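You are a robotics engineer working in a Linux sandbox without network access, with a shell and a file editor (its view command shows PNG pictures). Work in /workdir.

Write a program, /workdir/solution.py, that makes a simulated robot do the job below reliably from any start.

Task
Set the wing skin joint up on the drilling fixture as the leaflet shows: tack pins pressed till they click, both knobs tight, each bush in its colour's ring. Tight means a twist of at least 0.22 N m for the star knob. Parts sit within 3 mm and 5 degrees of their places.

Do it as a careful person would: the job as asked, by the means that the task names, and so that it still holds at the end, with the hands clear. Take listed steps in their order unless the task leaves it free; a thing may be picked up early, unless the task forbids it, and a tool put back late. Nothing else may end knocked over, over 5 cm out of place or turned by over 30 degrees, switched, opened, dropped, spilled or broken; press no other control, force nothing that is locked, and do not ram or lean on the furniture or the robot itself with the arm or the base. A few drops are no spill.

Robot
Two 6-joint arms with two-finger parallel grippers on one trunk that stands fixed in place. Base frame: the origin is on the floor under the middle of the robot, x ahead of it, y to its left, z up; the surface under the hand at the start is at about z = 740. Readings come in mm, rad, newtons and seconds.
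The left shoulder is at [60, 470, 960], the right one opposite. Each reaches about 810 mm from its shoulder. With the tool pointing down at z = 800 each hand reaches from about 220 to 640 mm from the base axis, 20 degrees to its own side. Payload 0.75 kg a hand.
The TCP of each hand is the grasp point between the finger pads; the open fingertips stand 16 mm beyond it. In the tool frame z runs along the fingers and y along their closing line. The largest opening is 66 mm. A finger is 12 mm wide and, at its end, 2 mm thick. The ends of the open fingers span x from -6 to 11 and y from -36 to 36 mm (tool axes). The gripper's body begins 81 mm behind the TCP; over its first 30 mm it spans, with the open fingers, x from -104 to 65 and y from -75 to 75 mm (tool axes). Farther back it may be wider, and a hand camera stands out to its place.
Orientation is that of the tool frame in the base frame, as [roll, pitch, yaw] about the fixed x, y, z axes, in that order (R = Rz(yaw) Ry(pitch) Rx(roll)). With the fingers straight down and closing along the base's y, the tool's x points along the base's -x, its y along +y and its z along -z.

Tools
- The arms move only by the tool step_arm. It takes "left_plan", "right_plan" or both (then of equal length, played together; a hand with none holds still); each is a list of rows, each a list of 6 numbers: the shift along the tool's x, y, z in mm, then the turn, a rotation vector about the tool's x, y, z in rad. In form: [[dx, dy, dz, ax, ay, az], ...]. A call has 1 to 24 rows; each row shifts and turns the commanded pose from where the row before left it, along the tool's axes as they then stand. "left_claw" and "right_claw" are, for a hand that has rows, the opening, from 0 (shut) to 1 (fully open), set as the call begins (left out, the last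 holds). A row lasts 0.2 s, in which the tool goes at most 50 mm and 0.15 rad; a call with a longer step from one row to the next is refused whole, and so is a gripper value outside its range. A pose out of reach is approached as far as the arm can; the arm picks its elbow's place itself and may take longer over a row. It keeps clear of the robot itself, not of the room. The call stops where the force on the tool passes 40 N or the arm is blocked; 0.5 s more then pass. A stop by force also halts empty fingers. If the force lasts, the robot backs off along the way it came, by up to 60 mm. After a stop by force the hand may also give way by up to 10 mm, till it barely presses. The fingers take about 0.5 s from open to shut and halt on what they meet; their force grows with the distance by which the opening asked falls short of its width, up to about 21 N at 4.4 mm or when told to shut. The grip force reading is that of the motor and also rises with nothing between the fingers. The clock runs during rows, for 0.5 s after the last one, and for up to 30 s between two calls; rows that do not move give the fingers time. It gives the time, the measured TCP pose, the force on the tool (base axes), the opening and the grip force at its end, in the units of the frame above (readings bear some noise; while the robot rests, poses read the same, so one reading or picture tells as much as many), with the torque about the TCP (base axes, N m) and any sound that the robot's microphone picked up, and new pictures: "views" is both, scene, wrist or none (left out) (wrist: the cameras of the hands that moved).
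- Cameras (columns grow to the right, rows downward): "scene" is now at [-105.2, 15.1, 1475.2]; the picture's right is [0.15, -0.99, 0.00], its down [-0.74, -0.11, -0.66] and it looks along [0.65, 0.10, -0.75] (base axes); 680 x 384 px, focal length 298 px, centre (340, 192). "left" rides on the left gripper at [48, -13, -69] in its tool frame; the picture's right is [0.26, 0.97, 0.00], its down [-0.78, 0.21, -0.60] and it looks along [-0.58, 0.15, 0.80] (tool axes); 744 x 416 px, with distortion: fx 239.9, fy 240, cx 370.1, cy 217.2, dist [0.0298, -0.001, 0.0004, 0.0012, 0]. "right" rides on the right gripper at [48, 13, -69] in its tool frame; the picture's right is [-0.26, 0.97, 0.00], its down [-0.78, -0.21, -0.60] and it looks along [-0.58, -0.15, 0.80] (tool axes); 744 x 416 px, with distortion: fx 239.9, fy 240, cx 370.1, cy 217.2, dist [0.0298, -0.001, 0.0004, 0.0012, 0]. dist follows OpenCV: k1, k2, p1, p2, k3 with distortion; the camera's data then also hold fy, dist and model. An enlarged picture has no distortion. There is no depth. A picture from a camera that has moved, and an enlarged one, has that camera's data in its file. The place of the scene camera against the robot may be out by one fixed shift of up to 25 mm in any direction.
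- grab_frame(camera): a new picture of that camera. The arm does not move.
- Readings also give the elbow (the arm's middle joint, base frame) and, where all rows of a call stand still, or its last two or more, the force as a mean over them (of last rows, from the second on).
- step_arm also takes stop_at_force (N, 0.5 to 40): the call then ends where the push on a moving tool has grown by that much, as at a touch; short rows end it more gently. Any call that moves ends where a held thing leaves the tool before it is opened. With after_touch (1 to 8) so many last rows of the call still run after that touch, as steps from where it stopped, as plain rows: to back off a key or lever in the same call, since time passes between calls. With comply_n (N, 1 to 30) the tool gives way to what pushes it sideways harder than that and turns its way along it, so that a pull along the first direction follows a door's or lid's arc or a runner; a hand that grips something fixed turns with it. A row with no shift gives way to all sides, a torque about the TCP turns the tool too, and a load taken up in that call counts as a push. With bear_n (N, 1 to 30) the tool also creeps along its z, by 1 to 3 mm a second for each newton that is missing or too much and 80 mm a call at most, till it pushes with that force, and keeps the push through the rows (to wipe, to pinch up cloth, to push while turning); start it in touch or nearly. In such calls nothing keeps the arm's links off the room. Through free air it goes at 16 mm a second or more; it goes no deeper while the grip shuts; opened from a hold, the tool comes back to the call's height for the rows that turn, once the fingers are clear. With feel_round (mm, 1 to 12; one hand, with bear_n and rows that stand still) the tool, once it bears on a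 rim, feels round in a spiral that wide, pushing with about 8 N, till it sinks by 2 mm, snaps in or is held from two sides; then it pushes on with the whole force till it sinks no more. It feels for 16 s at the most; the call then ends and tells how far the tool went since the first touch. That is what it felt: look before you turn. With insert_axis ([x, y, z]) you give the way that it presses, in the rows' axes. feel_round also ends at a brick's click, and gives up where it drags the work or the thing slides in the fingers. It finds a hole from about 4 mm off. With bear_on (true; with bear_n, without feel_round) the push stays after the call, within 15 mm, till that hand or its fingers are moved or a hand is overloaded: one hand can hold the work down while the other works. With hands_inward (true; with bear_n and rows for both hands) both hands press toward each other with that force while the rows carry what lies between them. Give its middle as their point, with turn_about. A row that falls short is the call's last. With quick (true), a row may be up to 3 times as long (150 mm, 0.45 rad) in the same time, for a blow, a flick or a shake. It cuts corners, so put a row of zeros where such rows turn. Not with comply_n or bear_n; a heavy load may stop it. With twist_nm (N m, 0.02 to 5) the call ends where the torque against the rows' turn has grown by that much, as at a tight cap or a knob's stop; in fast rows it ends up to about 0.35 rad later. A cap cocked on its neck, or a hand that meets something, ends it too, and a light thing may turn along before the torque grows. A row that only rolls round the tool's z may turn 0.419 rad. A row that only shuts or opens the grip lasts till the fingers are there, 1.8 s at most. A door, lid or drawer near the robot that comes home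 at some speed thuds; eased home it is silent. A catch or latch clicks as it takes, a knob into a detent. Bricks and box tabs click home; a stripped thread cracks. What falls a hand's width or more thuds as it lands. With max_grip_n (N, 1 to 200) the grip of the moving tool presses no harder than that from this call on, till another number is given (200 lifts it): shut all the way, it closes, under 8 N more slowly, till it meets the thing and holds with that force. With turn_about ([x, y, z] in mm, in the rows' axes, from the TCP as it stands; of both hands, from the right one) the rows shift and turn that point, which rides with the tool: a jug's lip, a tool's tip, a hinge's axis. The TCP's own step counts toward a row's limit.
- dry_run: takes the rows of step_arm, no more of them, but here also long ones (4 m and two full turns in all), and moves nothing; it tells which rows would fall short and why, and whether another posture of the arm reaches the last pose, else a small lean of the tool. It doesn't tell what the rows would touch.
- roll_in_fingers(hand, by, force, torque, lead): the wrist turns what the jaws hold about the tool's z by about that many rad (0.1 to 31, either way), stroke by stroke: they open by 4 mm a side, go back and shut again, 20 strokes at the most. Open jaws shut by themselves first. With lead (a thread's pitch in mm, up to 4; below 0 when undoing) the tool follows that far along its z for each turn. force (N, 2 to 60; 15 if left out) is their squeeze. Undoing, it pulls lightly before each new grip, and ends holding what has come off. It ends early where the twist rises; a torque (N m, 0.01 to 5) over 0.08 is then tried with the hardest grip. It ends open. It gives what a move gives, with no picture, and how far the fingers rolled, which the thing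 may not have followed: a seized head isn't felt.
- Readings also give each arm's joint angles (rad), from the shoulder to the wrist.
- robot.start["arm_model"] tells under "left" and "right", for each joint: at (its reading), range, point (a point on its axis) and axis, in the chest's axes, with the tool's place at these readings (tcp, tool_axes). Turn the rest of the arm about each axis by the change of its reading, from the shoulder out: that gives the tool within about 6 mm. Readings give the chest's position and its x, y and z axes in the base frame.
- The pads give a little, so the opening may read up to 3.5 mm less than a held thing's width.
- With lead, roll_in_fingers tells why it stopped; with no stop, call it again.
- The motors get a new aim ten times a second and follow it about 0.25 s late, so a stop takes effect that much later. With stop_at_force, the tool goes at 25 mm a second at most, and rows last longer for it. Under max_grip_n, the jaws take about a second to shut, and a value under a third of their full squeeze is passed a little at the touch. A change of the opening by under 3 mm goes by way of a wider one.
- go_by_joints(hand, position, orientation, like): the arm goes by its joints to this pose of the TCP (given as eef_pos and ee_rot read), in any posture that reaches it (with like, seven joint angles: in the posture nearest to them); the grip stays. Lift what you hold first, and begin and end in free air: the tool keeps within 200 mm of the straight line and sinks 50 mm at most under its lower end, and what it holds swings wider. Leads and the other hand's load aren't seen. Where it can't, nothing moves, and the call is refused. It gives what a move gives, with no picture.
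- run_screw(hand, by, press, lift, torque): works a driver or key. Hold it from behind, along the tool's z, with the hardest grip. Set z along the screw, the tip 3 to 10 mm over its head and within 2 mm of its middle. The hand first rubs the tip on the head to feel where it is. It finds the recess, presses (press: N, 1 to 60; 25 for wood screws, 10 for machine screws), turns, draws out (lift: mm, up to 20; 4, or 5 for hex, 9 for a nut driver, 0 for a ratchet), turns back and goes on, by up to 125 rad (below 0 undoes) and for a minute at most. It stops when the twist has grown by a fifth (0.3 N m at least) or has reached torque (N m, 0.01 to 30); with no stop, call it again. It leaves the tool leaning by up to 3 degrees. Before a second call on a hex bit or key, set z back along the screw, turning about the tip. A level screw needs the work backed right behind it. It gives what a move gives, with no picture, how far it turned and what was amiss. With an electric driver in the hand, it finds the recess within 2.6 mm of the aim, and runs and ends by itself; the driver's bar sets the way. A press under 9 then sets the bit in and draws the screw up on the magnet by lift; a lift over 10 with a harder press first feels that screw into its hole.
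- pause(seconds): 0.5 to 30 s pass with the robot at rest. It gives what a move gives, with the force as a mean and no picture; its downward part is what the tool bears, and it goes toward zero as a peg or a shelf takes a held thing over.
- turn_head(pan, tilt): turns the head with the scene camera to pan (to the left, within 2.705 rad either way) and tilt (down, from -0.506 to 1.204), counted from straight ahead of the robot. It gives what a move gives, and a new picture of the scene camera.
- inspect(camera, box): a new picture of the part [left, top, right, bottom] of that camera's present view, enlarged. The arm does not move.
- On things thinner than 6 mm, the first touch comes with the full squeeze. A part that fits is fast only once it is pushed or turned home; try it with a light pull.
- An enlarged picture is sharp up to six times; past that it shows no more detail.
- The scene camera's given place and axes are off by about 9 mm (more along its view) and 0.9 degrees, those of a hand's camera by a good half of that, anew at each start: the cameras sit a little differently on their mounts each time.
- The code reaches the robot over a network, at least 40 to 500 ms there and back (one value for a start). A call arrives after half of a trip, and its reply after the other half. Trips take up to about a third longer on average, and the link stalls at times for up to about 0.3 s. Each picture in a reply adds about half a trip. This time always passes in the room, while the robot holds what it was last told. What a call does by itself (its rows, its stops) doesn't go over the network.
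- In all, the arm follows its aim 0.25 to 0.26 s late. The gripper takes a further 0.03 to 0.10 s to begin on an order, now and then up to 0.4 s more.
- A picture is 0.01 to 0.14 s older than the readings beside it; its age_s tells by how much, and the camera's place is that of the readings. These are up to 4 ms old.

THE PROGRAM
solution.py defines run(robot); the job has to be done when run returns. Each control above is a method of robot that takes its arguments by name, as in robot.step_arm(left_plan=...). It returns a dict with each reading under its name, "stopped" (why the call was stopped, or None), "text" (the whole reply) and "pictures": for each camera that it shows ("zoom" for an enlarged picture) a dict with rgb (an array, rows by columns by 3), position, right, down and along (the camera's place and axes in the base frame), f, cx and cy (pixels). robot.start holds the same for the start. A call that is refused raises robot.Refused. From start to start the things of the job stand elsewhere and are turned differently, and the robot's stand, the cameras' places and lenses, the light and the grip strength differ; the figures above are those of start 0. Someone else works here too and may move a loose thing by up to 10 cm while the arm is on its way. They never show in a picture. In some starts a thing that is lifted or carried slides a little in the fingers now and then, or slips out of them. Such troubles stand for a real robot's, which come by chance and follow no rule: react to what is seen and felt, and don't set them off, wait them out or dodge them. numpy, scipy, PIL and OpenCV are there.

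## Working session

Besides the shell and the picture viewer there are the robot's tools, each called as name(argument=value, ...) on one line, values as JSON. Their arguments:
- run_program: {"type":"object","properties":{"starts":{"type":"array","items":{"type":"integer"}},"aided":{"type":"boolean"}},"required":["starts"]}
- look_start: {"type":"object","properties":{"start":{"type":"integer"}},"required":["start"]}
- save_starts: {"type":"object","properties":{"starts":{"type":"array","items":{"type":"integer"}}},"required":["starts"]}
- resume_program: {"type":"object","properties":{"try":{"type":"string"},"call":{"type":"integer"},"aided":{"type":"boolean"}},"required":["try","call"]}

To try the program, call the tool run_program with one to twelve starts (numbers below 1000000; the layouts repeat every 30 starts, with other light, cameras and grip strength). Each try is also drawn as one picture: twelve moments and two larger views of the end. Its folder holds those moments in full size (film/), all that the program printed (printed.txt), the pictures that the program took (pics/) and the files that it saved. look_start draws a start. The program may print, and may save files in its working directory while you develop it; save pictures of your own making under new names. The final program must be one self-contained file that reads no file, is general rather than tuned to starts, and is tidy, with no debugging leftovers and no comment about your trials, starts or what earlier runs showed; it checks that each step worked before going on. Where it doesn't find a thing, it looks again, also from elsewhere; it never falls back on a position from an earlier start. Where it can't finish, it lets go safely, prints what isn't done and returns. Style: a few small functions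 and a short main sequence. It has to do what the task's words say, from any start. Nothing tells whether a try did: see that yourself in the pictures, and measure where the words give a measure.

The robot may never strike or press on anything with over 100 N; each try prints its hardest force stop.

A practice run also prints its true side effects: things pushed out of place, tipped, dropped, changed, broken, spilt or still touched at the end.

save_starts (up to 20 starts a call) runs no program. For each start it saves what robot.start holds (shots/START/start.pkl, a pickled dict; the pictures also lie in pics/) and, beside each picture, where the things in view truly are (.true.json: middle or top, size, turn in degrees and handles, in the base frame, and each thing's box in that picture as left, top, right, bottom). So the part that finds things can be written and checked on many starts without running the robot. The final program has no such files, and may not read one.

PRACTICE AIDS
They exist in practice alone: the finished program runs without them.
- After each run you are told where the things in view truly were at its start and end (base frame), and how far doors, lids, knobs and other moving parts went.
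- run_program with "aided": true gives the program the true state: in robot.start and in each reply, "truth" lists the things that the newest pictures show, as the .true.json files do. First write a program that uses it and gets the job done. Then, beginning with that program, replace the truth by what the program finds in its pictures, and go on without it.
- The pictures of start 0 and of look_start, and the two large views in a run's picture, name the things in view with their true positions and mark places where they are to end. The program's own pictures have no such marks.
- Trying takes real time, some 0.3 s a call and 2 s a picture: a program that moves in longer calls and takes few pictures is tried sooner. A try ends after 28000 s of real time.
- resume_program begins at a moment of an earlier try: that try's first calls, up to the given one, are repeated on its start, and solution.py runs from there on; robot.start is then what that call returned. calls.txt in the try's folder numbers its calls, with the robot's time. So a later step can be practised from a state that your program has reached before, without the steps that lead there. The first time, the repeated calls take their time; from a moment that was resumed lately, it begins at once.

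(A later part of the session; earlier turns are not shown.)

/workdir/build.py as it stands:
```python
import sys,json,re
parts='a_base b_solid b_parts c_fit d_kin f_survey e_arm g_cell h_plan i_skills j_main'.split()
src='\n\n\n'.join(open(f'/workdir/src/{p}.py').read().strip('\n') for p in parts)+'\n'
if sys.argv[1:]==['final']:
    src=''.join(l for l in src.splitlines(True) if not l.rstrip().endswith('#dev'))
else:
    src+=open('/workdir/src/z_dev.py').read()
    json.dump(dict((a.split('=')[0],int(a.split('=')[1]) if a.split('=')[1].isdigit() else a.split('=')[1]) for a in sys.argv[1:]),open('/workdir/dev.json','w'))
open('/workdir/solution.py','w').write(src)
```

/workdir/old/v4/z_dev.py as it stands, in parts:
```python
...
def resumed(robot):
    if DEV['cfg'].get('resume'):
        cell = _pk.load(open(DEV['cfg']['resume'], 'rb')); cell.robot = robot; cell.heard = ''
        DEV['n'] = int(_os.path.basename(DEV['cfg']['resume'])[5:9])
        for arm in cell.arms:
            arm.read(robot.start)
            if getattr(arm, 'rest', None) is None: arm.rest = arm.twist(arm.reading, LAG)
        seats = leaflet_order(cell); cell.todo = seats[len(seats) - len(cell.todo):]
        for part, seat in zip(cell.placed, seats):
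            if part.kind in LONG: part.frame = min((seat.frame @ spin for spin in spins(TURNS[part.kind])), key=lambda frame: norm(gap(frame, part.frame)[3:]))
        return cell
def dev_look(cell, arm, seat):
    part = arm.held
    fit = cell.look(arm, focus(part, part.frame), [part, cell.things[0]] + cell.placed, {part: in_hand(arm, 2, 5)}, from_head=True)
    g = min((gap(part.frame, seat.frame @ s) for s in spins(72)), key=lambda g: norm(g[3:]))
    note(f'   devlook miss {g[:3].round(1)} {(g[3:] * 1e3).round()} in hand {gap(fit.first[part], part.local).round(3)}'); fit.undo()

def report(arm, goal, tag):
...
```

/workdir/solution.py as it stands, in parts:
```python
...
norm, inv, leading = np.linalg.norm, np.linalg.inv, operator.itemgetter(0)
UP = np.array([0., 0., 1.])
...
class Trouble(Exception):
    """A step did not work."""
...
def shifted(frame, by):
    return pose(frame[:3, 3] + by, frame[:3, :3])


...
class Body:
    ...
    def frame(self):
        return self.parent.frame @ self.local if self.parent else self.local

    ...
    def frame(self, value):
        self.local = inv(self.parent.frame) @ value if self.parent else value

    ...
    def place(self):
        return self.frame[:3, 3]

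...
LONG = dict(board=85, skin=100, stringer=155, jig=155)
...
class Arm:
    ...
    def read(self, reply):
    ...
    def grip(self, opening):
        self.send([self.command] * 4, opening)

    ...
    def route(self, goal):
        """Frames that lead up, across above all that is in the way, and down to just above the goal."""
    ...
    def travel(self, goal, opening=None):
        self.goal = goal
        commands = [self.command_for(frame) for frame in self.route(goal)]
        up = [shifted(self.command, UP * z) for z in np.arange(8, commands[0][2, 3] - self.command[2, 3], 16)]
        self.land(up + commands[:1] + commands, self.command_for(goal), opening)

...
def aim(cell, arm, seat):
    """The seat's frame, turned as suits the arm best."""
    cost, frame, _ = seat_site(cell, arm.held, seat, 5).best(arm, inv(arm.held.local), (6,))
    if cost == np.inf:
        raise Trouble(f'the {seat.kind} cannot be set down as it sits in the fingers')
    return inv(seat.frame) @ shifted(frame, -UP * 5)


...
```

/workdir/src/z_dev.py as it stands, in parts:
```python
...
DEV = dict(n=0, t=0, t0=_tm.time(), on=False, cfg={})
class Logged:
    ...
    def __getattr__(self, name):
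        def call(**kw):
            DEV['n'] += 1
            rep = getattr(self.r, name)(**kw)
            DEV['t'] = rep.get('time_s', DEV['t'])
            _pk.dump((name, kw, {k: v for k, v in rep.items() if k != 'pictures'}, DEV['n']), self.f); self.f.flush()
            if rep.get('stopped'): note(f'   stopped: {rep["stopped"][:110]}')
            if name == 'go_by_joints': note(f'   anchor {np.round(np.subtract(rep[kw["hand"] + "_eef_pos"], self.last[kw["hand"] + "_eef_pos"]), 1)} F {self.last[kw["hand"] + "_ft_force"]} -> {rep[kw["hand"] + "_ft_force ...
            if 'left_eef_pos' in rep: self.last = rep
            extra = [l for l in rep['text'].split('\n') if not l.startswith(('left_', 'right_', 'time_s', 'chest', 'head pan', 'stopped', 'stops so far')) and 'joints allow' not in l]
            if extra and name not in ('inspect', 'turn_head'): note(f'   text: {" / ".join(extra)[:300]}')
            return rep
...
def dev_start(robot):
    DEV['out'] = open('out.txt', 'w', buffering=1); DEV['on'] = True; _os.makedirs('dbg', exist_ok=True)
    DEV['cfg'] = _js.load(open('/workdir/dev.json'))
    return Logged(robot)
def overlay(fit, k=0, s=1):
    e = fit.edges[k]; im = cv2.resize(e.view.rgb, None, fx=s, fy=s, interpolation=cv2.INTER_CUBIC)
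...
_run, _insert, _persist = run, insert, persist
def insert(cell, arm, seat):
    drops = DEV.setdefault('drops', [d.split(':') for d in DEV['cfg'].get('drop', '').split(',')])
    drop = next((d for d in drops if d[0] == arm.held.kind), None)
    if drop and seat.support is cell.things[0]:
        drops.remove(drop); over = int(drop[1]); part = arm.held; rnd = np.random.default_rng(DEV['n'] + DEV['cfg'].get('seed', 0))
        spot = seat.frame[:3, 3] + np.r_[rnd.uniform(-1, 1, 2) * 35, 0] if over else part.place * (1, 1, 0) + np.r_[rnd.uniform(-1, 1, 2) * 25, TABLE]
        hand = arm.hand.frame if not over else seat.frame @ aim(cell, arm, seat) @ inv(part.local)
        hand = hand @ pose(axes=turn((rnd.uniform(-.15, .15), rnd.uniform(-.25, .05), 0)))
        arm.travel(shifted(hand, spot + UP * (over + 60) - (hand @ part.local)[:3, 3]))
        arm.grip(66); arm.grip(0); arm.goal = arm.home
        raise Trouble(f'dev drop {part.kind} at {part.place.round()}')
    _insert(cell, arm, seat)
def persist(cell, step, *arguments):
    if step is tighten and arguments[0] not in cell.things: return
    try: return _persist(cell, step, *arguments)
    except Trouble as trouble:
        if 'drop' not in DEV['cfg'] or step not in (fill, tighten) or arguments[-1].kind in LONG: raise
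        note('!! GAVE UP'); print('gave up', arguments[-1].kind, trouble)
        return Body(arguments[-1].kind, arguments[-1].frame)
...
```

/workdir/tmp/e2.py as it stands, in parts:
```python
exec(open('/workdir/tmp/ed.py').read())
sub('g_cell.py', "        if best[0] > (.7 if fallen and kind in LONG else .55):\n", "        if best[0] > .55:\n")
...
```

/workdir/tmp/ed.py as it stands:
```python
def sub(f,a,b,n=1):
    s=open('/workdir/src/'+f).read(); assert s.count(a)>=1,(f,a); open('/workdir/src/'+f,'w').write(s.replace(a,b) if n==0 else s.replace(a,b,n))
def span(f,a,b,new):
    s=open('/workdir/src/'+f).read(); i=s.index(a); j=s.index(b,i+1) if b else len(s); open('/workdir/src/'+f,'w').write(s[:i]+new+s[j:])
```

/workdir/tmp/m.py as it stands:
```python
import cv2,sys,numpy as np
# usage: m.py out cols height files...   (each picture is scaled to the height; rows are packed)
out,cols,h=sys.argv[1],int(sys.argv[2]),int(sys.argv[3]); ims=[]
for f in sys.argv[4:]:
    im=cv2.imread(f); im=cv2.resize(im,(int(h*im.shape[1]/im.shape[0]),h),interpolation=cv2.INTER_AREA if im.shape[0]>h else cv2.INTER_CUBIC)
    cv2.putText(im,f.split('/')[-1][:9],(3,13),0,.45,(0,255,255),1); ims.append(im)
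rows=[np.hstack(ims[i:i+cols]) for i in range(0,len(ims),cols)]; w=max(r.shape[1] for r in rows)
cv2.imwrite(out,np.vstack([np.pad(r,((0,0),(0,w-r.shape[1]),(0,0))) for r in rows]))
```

View /workdir/runs/043_start36/film.png

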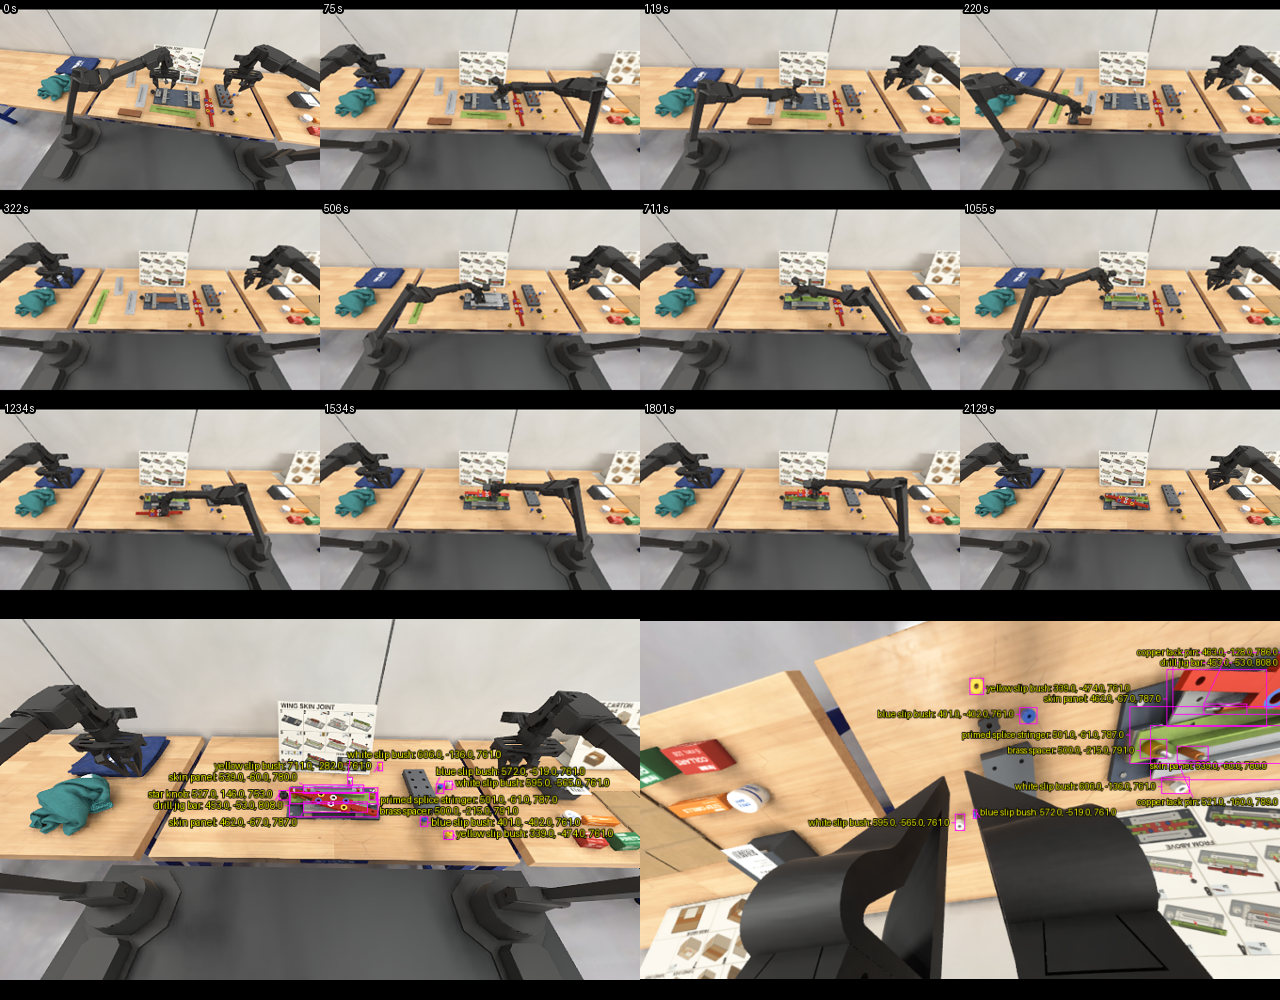

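```bash
cd /workdir; head -40 runs/043_start36/out.txt | cut -c1-200; R=runs/043_start36; ls $R/pics | grep png | head -8; F=($(ls $R/pics/*zoom.png | head -8)); python tmp/m.py tmp/a.png 2 420 ${F[1]} ${F[3]} $R/film/06_506s.png $R/film/07_711s.png $R/film/08_1055s.png $R/film/09_1234s.png 2>&1 | tail -1; ls $R/film
```

```text
 473   1127   620    anchor [0. 0. 0.] F [1.5, -0.9, 1.3] -> [3.4, 0.9, 2.4]
 474   1128   621    anchor [ 0.1 -1.   0. ] F [6.6, 0.0, 4.2] -> [5.1, 0.7, 1.8]
 477   1128   624 check jig 0.01
 477   1128   626   maybe 0.03 [ 518. -221.  750.] [0. 0. 1.]
 477   1128   626   maybe 0.42 [ 462. -196.  814.] [-0.4   0.12  0.91]
 477   1128   627   maybe 0.48 [ 451. -193.  826.] [-0.35  0.12  0.93]
 477   1128   627   maybe -0.03 [ 538. -168.  750.] [0. 0. 1.]
 477   1128   628   maybe 0.25 [ 473. -148.  819.] [-0.33  0.14  0.93]
 477   1128   628   maybe 0.25 [ 465. -146.  827.] [-0.31  0.12  0.94]
 477   1128   628   maybe -0.15 [ 510. -271.  750.] [0. 0. 1.]
 477   1128   629   maybe 0.17 [ 443. -242.  818.] [-0.32  0.15  0.93]
 477   1128   629   maybe 0.15 [ 435. -239.  827.] [-0.3   0.12  0.95]
 478   1128   638   askew 0.82 [ 468. -198.  808.] [-0.74  0.09  0.66] [0.22 0.97 0.11]
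 478   1128   638   askew 0.82 [ 468. -198.  808.] [-0.74  0.09  0.67] [0.22 0.97 0.1 ]
 478   1128   638   askew 0.37 [ 478. -199.  796.] [ 0.72 -0.23  0.65] [0.25 0.97 0.07]
 478   1128   639   askew 0.36 [ 460. -198.  816.] [ 0.72 -0.23  0.66] [0.25 0.97 0.07]
 478   1128   639   askew 0.32 [ 450. -177.  828.] [-0.63  0.17 -0.75] [ 0.33  0.94 -0.06]
 478   1128   639   askew 0.30 [ 456. -187.  820.] [-0.62  0.22 -0.75] [ 0.37  0.93 -0.02]
 478   1128   640   askew 0.83 [ 468. -198.  808.] [-0.74  0.09  0.67] [0.22 0.97 0.1 ]
 478   1128   640   askew 0.83 [ 468. -198.  808.] [-0.73  0.09  0.67] [0.22 0.97 0.1 ]
 478   1128   641   askew 0.82 [ 468. -198.  808.] [-0.75  0.1   0.66] [0.22 0.97 0.1 ]
 478   1128   641   askew 0.83 [ 468. -198.  808.] [-0.73  0.09  0.67] [0.22 0.97 0.1 ]
 478   1128   641   askew 0.22 [ 458. -229.  804.] [-0.17  0.23 -0.96] [0.12 0.97 0.21]
 478   1128   642   askew 0.83 [ 468. -198.  808.] [-0.73  0.09  0.67] [0.22 0.97 0.1 ]
 478   1128   642   askew 0.69 [ 472. -199.  803.] [ 0.65 -0.06 -0.75] [0.21 0.97 0.11]
 478   1128   643   askew 0.22 [ 451. -229.  810.] [-0.21  0.14 -0.97] [0.22 0.97 0.1 ]
 478   1128   643   maybe 0.61 [ 468. -198.  808.] [-0.73  0.09  0.67]
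 478   1128   643   maybe 0.61 [ 468. -198.  808.] [-0.73  0.09  0.67]
 478   1128   644   maybe 0.61 [ 468. -198.  808.] [-0.73  0.09  0.67]
 478   1128   644 recheck jig 0.61 [ 468. -198.  808.]
 478   1128   644 check block 0.82
 478   1128   644 check leaflet 0.72
 478   1128   645 check knob 0.68
 478   1128   645 check knob 0.68
 478   1128   645 check blue 0.85
 478   1128   645 check blue 0.75
 478   1128   645 check yellow 0.67
 478   1128   645 check yellow 0.68
 478   1128   645 check white 0.69
 478   1128   645 check white 0.72
526_zoom.png
527_zoom.png
528_zoom.png
529_zoom.png
533_zoom.png
534_zoom.png
549_zoom.png
550_zoom.png
AttributeError: 'NoneType' object has no attribute 'shape'
00_0s.png
01_75s.png
02_119s.png
03_220s.png
04_322s.png
05_506s.png
06_711s.png
07_1055s.png
08_1234s.png
09_1534s.png
10_1801s.png
11_2129s.png
```

```bash
cd /workdir; R=runs/043_start36; python tmp/m.py tmp/a.png 2 420 $R/pics/527_zoom.png $R/pics/529_zoom.png $R/pics/533_zoom.png $R/pics/549_zoom.png; sed -n 460,476p $R/calls.txt; diff <(head -472 $R/calls.txt) <(head -472 runs/042_start36/calls.txt) | head -20
```

```text
460 1096.0 s step_arm
461 1097.8 s step_arm
462 1099.7 s step_arm
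463 1101.2 s step_arm
464 1103.0 s step_arm
465 1104.8 s step_arm
466 1111.0 s step_arm
467 1111.8 s go_by_joints
468 1113.2 s step_arm
469 1115.0 s step_arm
470 1116.8 s step_arm
471 1122.5 s step_arm
472 1126.5 s step_arm
473 1127.3 s go_by_joints
474 1128.1 s go_by_joints
475 1128.2 s inspect
476 1128.4 s inspect
3,472c3,472
< 3 9.4 s step_arm
< 4 10.8 s step_arm
< 5 10.9 s inspect
< 6 12.6 s step_arm
< 7 12.7 s inspect
< 8 13.7 s go_by_joints
< 9 19.4 s step_arm
< 10 20.2 s step_arm
< 11 21.6 s step_arm
< 12 21.6 s inspect
< 13 23.4 s step_arm
< 14 23.5 s inspect
< 15 24.8 s turn_head
< 16 25.0 s inspect
< 17 25.1 s inspect
< 18 25.2 s inspect
< 19 47.4 s step_arm
< 20 49.5 s step_arm
< 21 49.6 s inspect
```

View /workdir/tmp/a.png

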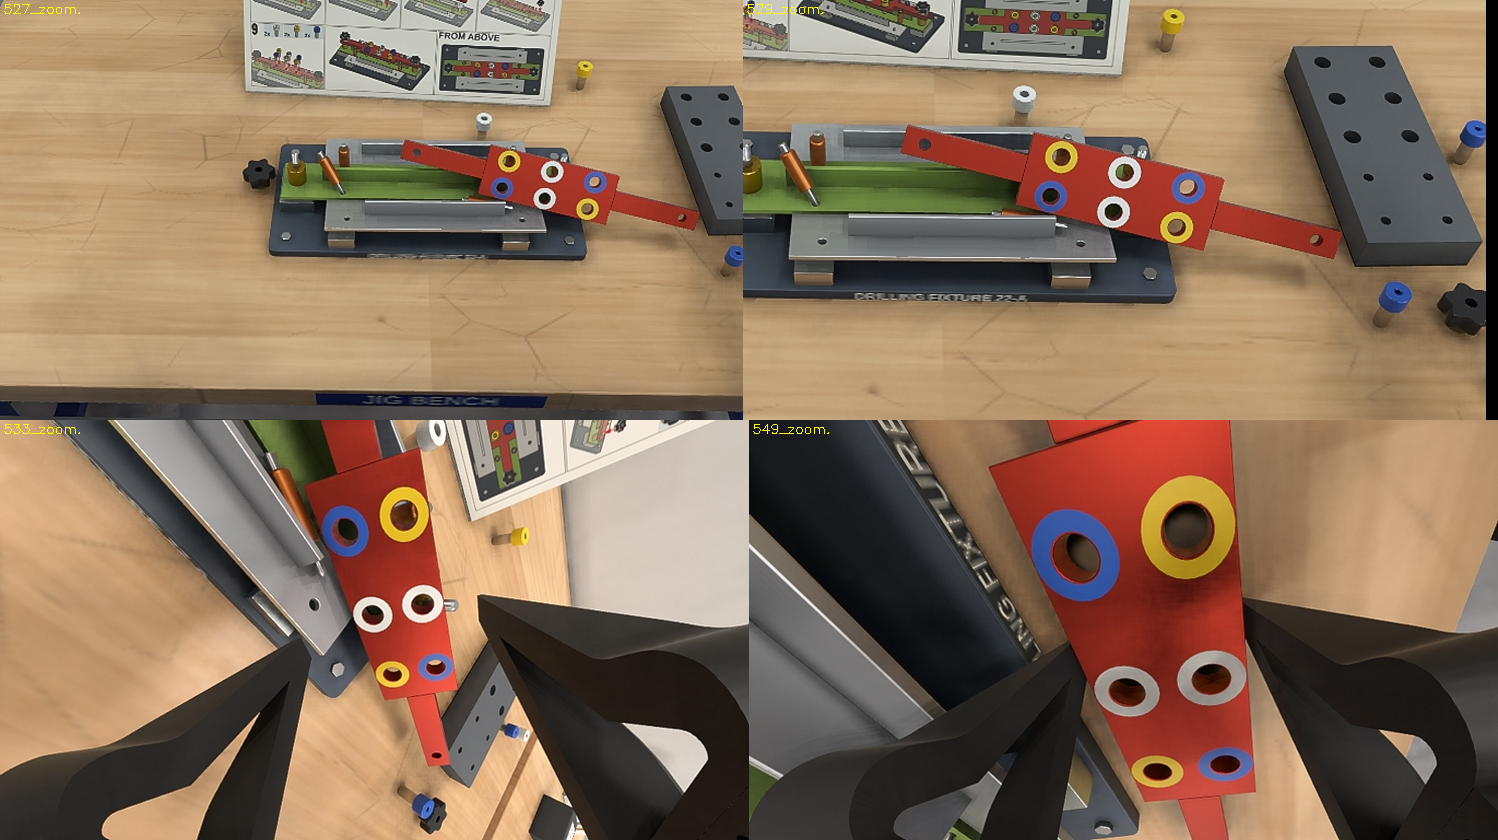

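```bash
cd /workdir; grep -n settle runs/043_start36/out.txt | head -12 | cut -c1-150; cat > tmp/e3.py <<'EOF'
exec(open('/workdir/tmp/ed.py').read())
sub('z_dev.py', """        spot = seat.frame[:3, 3] +""", """        if part.kind in LONG:
            goal = shifted(seat.frame @ aim(cell, arm, seat), UP * (seat.entry + 15)) @ inv(part.local)
            frames = arm.route(goal); far = [norm((f @ part.local)[:2, 3] - seat.frame[:2, 3]) for f in frames]
            want = rnd.uniform(25, min(125, far[0] * .75))
            arm.travel(frames[int(np.argmin(np.abs(np.array(far) - want)))])
            arm.grip(66); arm.grip(0); arm.goal = arm.home
            raise Trouble(f'dev drop {part.kind} at {part.place.round()}')
        spot = seat.frame[:3, 3] +""")
sub('z_dev.py', """    return Logged(robot)
""", """    start = _os.getcwd().split('start')[-1]
    DEV['cfg'].update({k.split('@')[0]: v for k, v in DEV['cfg'].items() if k.endswith('@' + start)})
    return Logged(robot)
""")
sub('z_dev.py', """            DEV['n'] += 1
""", """            DEV['n'] += 1
            if _tm.time() - DEV['t0'] > 60 * DEV['cfg'].get('minutes', 999): raise Trouble('dev time is up')
""")
sub('z_dev.py', """    try: return _persist(cell, step, *arguments)
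""", """    try:
        if step is fill and arguments[0].kind in LONG and arguments[0].kind in DEV['cfg'].get('drop', ''):
            before = len(DEV.get('drops', [0] * 99))
            try: return _persist(cell, step, *arguments)
            except Trouble:
                if before - len(DEV.get('drops', [0] * 99)) < 2: raise
        return _persist(cell, step, *arguments)
""")
EOF
python tmp/e3.py
A=board:1,board:1,skin:1,skin:1,skin:1,stringer:1,stringer:1,stringer:1,stringer:1; J=jig:1,jig:1,jig:1,jig:1,jig:1
python build.py minutes=42 drop@43=$A only@43=board,skin,stringer drop@44=$A only@44=board,skin,stringer drop@36=stringer:1,$J only@36=board,skin,stringer,pin,spacer,jig drop@45=$J only@45=board,skin,stringer,pin,spacer,jig; cat dev.json; python -c "import ast;ast.parse(open('solution.py').read())"
```

```text
44: 483   1165   664 settle palm off 4.70 miss [  4.5   1.5 -10. ] [ -5. -42.  -2.]
45: 484   1169   666 settle palm off 0.46 miss [-0.5  0.1  0.2] [ -2. -16.  -0.]
49: 498   1198   696 settle jig off 8.70 miss [ 1.4  1.8 -2.5] [-20. -20.  46.]
50: 499   1204   700 settle jig off 2.06 miss [ 0.4 -0.2 -0.2] [ -7.  -7. -11.]
56: 509   1221   716 settle palm off 1.38 miss [-0.1  1.4 -8.3] [ 6. -9. -1.]
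57: 510   1225   718 settle palm off 0.63 miss [-0.4  0.5 -0.3] [ 1. -6. -0.]
61: 519   1241   737 settle jig off 3.76 miss [ 2.3  2.9 -0.1] [13. -5.  1.]
62: 520   1247   741 settle jig off 0.56 miss [-0.1  0.5  0.3] [ 8. -2.  1.]
85: 555   1323   866 settle jig off 3.26 miss [  0.5   1.6 -11.1] [ -67. -327.  -15.]
86: 556   1329   871 settle jig off 4.02 miss [2.8 0.4 7.4] [  7. -18.  -8.]
87: 557   1333   875 settle jig off 2.79 miss [2.4 1.1 6.8] [ 11. -16.  -1.]
88: 558   1337   878 settle jig off 2.01 miss [0.3 2.  4.5] [ 10. -15.   0.]
{"minutes": 42, "drop@43": "board:1,board:1,skin:1,skin:1,skin:1,stringer:1,stringer:1,stringer:1,stringer:1", "only@43": "board,skin,stringer", "drop@44": "board:1,board:1,skin:1,skin:1,skin:1,stringer:1,stringer:1,stringer:1,stringer:1", "only@44": "board,skin,stringer", "drop@36": "stringer:1,jig:1,jig:1,jig:1,jig:1,jig:1", "only@36": "board,skin,stringer,pin,spacer,jig", "drop@45": "jig:1,jig:1,jig:1,jig:1,jig:1", "only@45": "board,skin,stringer,pin,spacer,jig"}
```

run_program(starts=[43,44,36,45])

```text
start 43: the program ran to its end; ended at 343 s after 142 calls; force stops 0; side effects: none; picture: runs/044_start43/film.png
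truly, at the start (base frame, mm): backing board middle [369.0, 347.0, 748.0], turned -84.0 degrees; skin panel middle [583.0, 398.0, 752.0], turned 6.0 degrees; skin panel middle [532.0, 578.0, 752.0], turned 140.0 degrees; primed splice stringer middle [357.0, 66.0, 752.0], turned -84.0 degrees; drill jig bar middle [466.0, -166.0, 746.0], turned 0.0 degrees; blue slip bush middle [740.0, -407.0, 761.0], turned -22.0 degrees; blue slip bush middle [340.0, -428.0, 761.0], turned -22.0 degrees; yellow slip bush middle [387.0, -439.0, 761.0], turned 128.0 degrees; yellow slip bush middle [605.0, -408.0, 761.0], turned 65.0 degrees; white slip bush middle [383.0, -510.0, 761.0], turned 99.0 degrees; white slip bush middle [482.0, -103.0, 761.0], turned 102.0 degrees; brass spacer middle [392.0, -249.0, 752.0], turned 172.0 degrees; brass spacer middle [341.0, -233.0, 752.0], turned -30.0 degrees; copper tack pin middle [452.0, -246.0, 784.0], turned -98.0 degrees; copper tack pin middle [446.0, -296.0, 784.0], turned -98.0 degrees; copper tack pin middle [498.0, -253.0, 784.0], turned -98.0 degrees
truly, at the end (base frame, mm): backing board middle [376.0, 143.0, 751.0], turned -81.0 degrees; skin panel middle [583.0, 398.0, 752.0], turned 6.0 degrees; skin panel middle [532.0, 578.0, 752.0], turned 140.0 degrees; primed splice stringer middle [351.0, 64.0, 752.0], turned -82.0 degrees; drill jig bar middle [466.0, -166.0, 746.0], turned 0.0 degrees; blue slip bush middle [740.0, -407.0, 761.0], turned -22.0 degrees; blue slip bush middle [340.0, -428.0, 761.0], turned -22.0 degrees; yellow slip bush middle [387.0, -439.0, 761.0], turned 128.0 degrees; yellow slip bush middle [605.0, -408.0, 761.0], turned 65.0 degrees; white slip bush middle [383.0, -510.0, 761.0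], turned 99.0 degrees; white slip bush middle [482.0, -103.0, 761.0], turned 102.0 degrees; brass spacer middle [392.0, -249.0, 752.0], turned 172.0 degrees; brass spacer middle [341.0, -233.0, 752.0], turned -30.0 degrees; copper tack pin middle [452.0, -246.0, 784.0], turned -98.0 degrees; copper tack pin middle [446.0, -296.0, 784.0], turned -98.0 degrees; copper tack pin middle [498.0, -253.0, 784.0], turned -98.0 degrees
Mishap: dev drop board at [484. 179. 872.].
Mishap: dev drop board at [419. 153. 821.].
Mishap: the board is out of reach.
Mishap: the board is out of reach.
Mishap: the board is out of reach.
Mishap: the board is out of reach.
Mishap: the board is out of reach.
Mishap: the board is out of reach.
Mishap: the board is out of reach.
Mishap: the board is out of reach.
Mishap: the board is out of reach.
Mishap: the board is out of reach.
Mishap: the board is out of reach.
Mishap: the board is out of reach.
Mishap: the board is out of reach.
Mishap: the board is out of reach.
Not done: board, skin, skin, stringer (too many mishaps).

start 44: the program ran to its end; ended at 1225 s after 441 calls; force stops 0; side effects: none; picture: runs/044_start44/film.png
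truly, at the start (base frame, mm): backing board middle [318.0, 344.0, 748.0], turned -91.0 degrees; skin panel middle [497.0, 308.0, 752.0], turned -179.0 degrees; skin panel middle [498.0, 457.0, 752.0], turned 5.0 degrees; primed splice stringer middle [374.0, 33.0, 752.0], turned -89.0 degrees; drill jig bar middle [522.0, -219.0, 746.0], turned 0.0 degrees; blue slip bush middle [367.0, -324.0, 761.0], turned -156.0 degrees; blue slip bush middle [385.0, -403.0, 761.0], turned -80.0 degrees; yellow slip bush middle [597.0, -101.0, 761.0], turned -122.0 degrees; yellow slip bush middle [450.0, -410.0, 761.0], turned -47.0 degrees; white slip bush middle [501.0, -488.0, 761.0], turned -7.0 degrees; white slip bush middle [325.0, -400.0, 761.0], turned 164.0 degrees; brass spacer middle [341.0, -508.0, 752.0], turned 83.0 degrees; brass spacer middle [317.0, -331.0, 752.0], turned 175.0 degrees; copper tack pin middle [448.0, -318.0, 784.0], turned -89.0 degrees; copper tack pin middle [449.0, -368.0, 784.0], turned -89.0 degrees; copper tack pin middle [494.0, -317.0, 784.0], turned -89.0 degrees
truly, at the end (base frame, mm): backing board middle [501.0, 39.0, 760.0], turned -90.0 degrees; skin panel middle [574.0, 94.0, 797.0], turned -71.0 degrees; skin panel middle [625.0, 153.0, 752.0], turned -89.0 degrees; primed splice stringer middle [374.0, 33.0, 752.0], turned -89.0 degrees; drill jig bar middle [522.0, -219.0, 746.0], turned 0.0 degrees; blue slip bush middle [367.0, -324.0, 761.0], turned -156.0 degrees; blue slip bush middle [385.0, -403.0, 761.0], turned -80.0 degrees; yellow slip bush middle [597.0, -101.0, 761.0], turned -122.0 degrees; yellow slip bush middle [450.0, -410.0, 761.0], turned -47.0 degrees; white slip bush middle [501.0, -488.0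, 761.0], turned -7.0 degrees; white slip bush middle [325.0, -400.0, 761.0], turned 164.0 degrees; brass spacer middle [341.0, -508.0, 752.0], turned 83.0 degrees; brass spacer middle [317.0, -331.0, 752.0], turned 175.0 degrees; copper tack pin middle [448.0, -318.0, 784.0], turned -89.0 degrees; copper tack pin middle [449.0, -368.0, 784.0], turned -89.0 degrees; copper tack pin middle [494.0, -317.0, 784.0], turned -89.0 degrees
Mishap: dev drop board at [501.  82. 869.].
Mishap: dev drop board at [502.  57. 855.].
Mishap: dev drop skin at [526. 142. 861.].
Mishap: dev drop skin at [492. 134. 862.].
Mishap: the left hand does not get to its place.
Mishap: the left hand does not get to its place.
Mishap: dev drop skin at [533. 104. 855.].
Mishap: the skin is not where it was.
Mishap: the skin is not where it was.
Mishap: the skin is not where it was.
Mishap: the skin is not where it was.
Mishap: the skin is not where it was.
Mishap: the skin is not where it was.
Mishap: the skin is not where it was.
Mishap: the skin is not where it was.
Mishap: the skin is not where it was.
Mishap: the skin is not where it was.
Mishap: the skin is not where it was.
Not done: skin, skin, stringer (too many mishaps).

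start 36: the program ran to its end; ended at 1427 s after 607 calls; force stops 0; side effects: none; picture: runs/044_start36/film.png
truly, at the start (base frame, mm): backing board middle [304.0, 280.0, 748.0], turned -91.0 degrees; skin panel middle [493.0, 229.0, 752.0], turned 3.0 degrees; skin panel middle [687.0, 379.0, 752.0], turned -169.0 degrees; primed splice stringer middle [365.0, -33.0, 752.0], turned -92.0 degrees; drill jig bar middle [451.0, -312.0, 746.0], turned -179.0 degrees; blue slip bush middle [572.0, -519.0, 761.0], turned -166.0 degrees; blue slip bush middle [401.0, -402.0, 761.0], turned 104.0 degrees; yellow slip bush middle [339.0, -474.0, 761.0], turned 106.0 degrees; yellow slip bush middle [711.0, -282.0, 761.0], turned -6.0 degrees; white slip bush middle [606.0, -136.0, 761.0], turned 88.0 degrees; white slip bush middle [595.0, -565.0, 761.0], turned 80.0 degrees; brass spacer middle [410.0, -598.0, 752.0], turned 43.0 degrees; brass spacer middle [280.0, -220.0, 752.0], turned 97.0 degrees; copper tack pin middle [477.0, -417.0, 784.0], turned -88.0 degrees; copper tack pin middle [479.0, -467.0, 784.0], turned -88.0 degrees; copper tack pin middle [523.0, -416.0, 784.0], turned -88.0 degrees
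truly, at the end (base frame, mm): backing board middle [501.0, -59.0, 760.0], turned -90.0 degrees; skin panel middle [539.0, -60.0, 780.0], turned -90.0 degrees; skin panel middle [461.0, -60.0, 780.0], turned 90.0 degrees; primed splice stringer middle [500.0, -59.0, 784.0], turned -90.0 degrees; drill jig bar middle [399.0, -59.0, 762.0], turned -90.0 degrees; blue slip bush middle [572.0, -519.0, 761.0], turned -166.0 degrees; blue slip bush middle [401.0, -402.0, 761.0], turned 104.0 degrees; yellow slip bush middle [339.0, -474.0, 761.0], turned 106.0 degrees; yellow slip bush middle [711.0, -282.0, 761.0], turned -6.0 degrees; white slip bush middle [606.0, -136.0, 761.0], turned 88.0 degrees; white slip bush middle [595.0, -565.0, 761.0], turned 80.0 degrees; brass spacer middle [501.0, -215.0, 788.0], turned 86.0 degrees; brass spacer middle [500.0, 95.0, 788.0], turned 130.0 degrees; copper tack pin middle [521.0, -160.0, 788.0], turned -49.0 degrees; copper tack pin middle [479.0, -160.0, 788.0], turned -37.0 degrees; copper tack pin middle [479.0, 40.0, 788.0], turned -12.0 degrees
Mishap: the skin is not where it was.
Mishap: dev drop stringer at [377. -11. 870.].
Mishap: dev drop jig at [ 503. -179.  873.].
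Mishap: dev drop jig at [465. -58. 868.].
Mishap: the fallen jig cannot be grasped.
Mishap: the fallen jig cannot be grasped.
Mishap: the fallen jig cannot be grasped.
Mishap: the fallen jig cannot be grasped.
Mishap: the fallen jig cannot be grasped.
Mishap: the fallen jig cannot be grasped.
Mishap: the fallen jig cannot be grasped.
Mishap: the fallen jig cannot be grasped.
Mishap: the fallen jig cannot be grasped.
Mishap: the fallen jig cannot be grasped.
Mishap: the fallen jig cannot be grasped.
Mishap: the fallen jig cannot be grasped.
Mishap: the fallen jig cannot be grasped.
Mishap: the fallen jig cannot be grasped.
Not done: jig (too many mishaps).

start 45: the program ran to its end; ended at 1417 s after 617 calls; force stops 0; side effects: none; picture: runs/044_start45/film.png
truly, at the start (base frame, mm): backing board middle [294.0, 329.0, 748.0], turned -79.0 degrees; skin panel middle [504.0, 268.0, 752.0], turned 0.0 degrees; skin panel middle [551.0, 513.0, 752.0], turned -71.0 degrees; primed splice stringer middle [358.0, 22.0, 752.0], turned -87.0 degrees; drill jig bar middle [453.0, -201.0, 746.0], turned 1.0 degrees; blue slip bush middle [347.0, -352.0, 761.0], turned 136.0 degrees; blue slip bush middle [623.0, -100.0, 761.0], turned -48.0 degrees; yellow slip bush middle [309.0, -262.0, 761.0], turned -176.0 degrees; yellow slip bush middle [689.0, -373.0, 761.0], turned -43.0 degrees; white slip bush middle [660.0, -421.0, 761.0], turned -10.0 degrees; white slip bush middle [358.0, -269.0, 761.0], turned -78.0 degrees; brass spacer middle [369.0, -442.0, 752.0], turned -128.0 degrees; brass spacer middle [370.0, -530.0, 752.0], turned 124.0 degrees; copper tack pin middle [444.0, -292.0, 784.0], turned -90.0 degrees; copper tack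 pin middle [444.0, -342.0, 784.0], turned -90.0 degrees; copper tack pin middle [490.0, -292.0, 784.0], turned -90.0 degrees
truly, at the end (base frame, mm): backing board middle [500.0, 39.0, 760.0], turned 90.0 degrees; skin panel middle [462.0, 40.0, 780.0], turned 90.0 degrees; skin panel middle [538.0, 40.0, 780.0], turned -90.0 degrees; primed splice stringer middle [500.0, 40.0, 784.0], turned -90.0 degrees; drill jig bar middle [387.0, 59.0, 752.0], turned 90.0 degrees; blue slip bush middle [347.0, -352.0, 761.0], turned 136.0 degrees; blue slip bush middle [623.0, -100.0, 761.0], turned -48.0 degrees; yellow slip bush middle [309.0, -262.0, 761.0], turned -176.0 degrees; yellow slip bush middle [689.0, -373.0, 761.0], turned -43.0 degrees; white slip bush middle [660.0, -421.0, 761.0], turned -10.0 degrees; white slip bush middle [358.0, -269.0, 761.0], turned -78.0 degrees; brass spacer middle [500.0, -115.0, 788.0], turned -122.0 degrees; brass spacer middle [500.0, 194.0, 788.0], turned -55.0 degrees; copper tack pin middle [521.0, 140.0, 788.0], turned 12.0 degrees; copper tack pin middle [479.0, -60.0, 788.0], turned -92.0 degrees; copper tack pin middle [479.0, 140.0, 788.0], turned 7.0 degrees
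Mishap: the spacer is not where it was.
Mishap: dev drop jig at [492.  24. 862.].
Mishap: the fingers missed the jig.
Mishap: the jig is not where it was.
Mishap: dev drop jig at [403.  50. 868.].
Mishap: the fallen jig cannot be grasped.
Mishap: the fallen jig cannot be grasped.
Mishap: the fallen jig cannot be grasped.
Mishap: the fallen jig cannot be grasped.
Mishap: the fallen jig cannot be grasped.
Mishap: the fallen jig cannot be grasped.
Mishap: the fallen jig cannot be grasped.
Mishap: the fallen jig cannot be grasped.
Mishap: the fallen jig cannot be grasped.
Mishap: the fallen jig cannot be grasped.
Mishap: the fallen jig cannot be grasped.
Mishap: the fallen jig cannot be grasped.
Not done: jig (too many mishaps).
```

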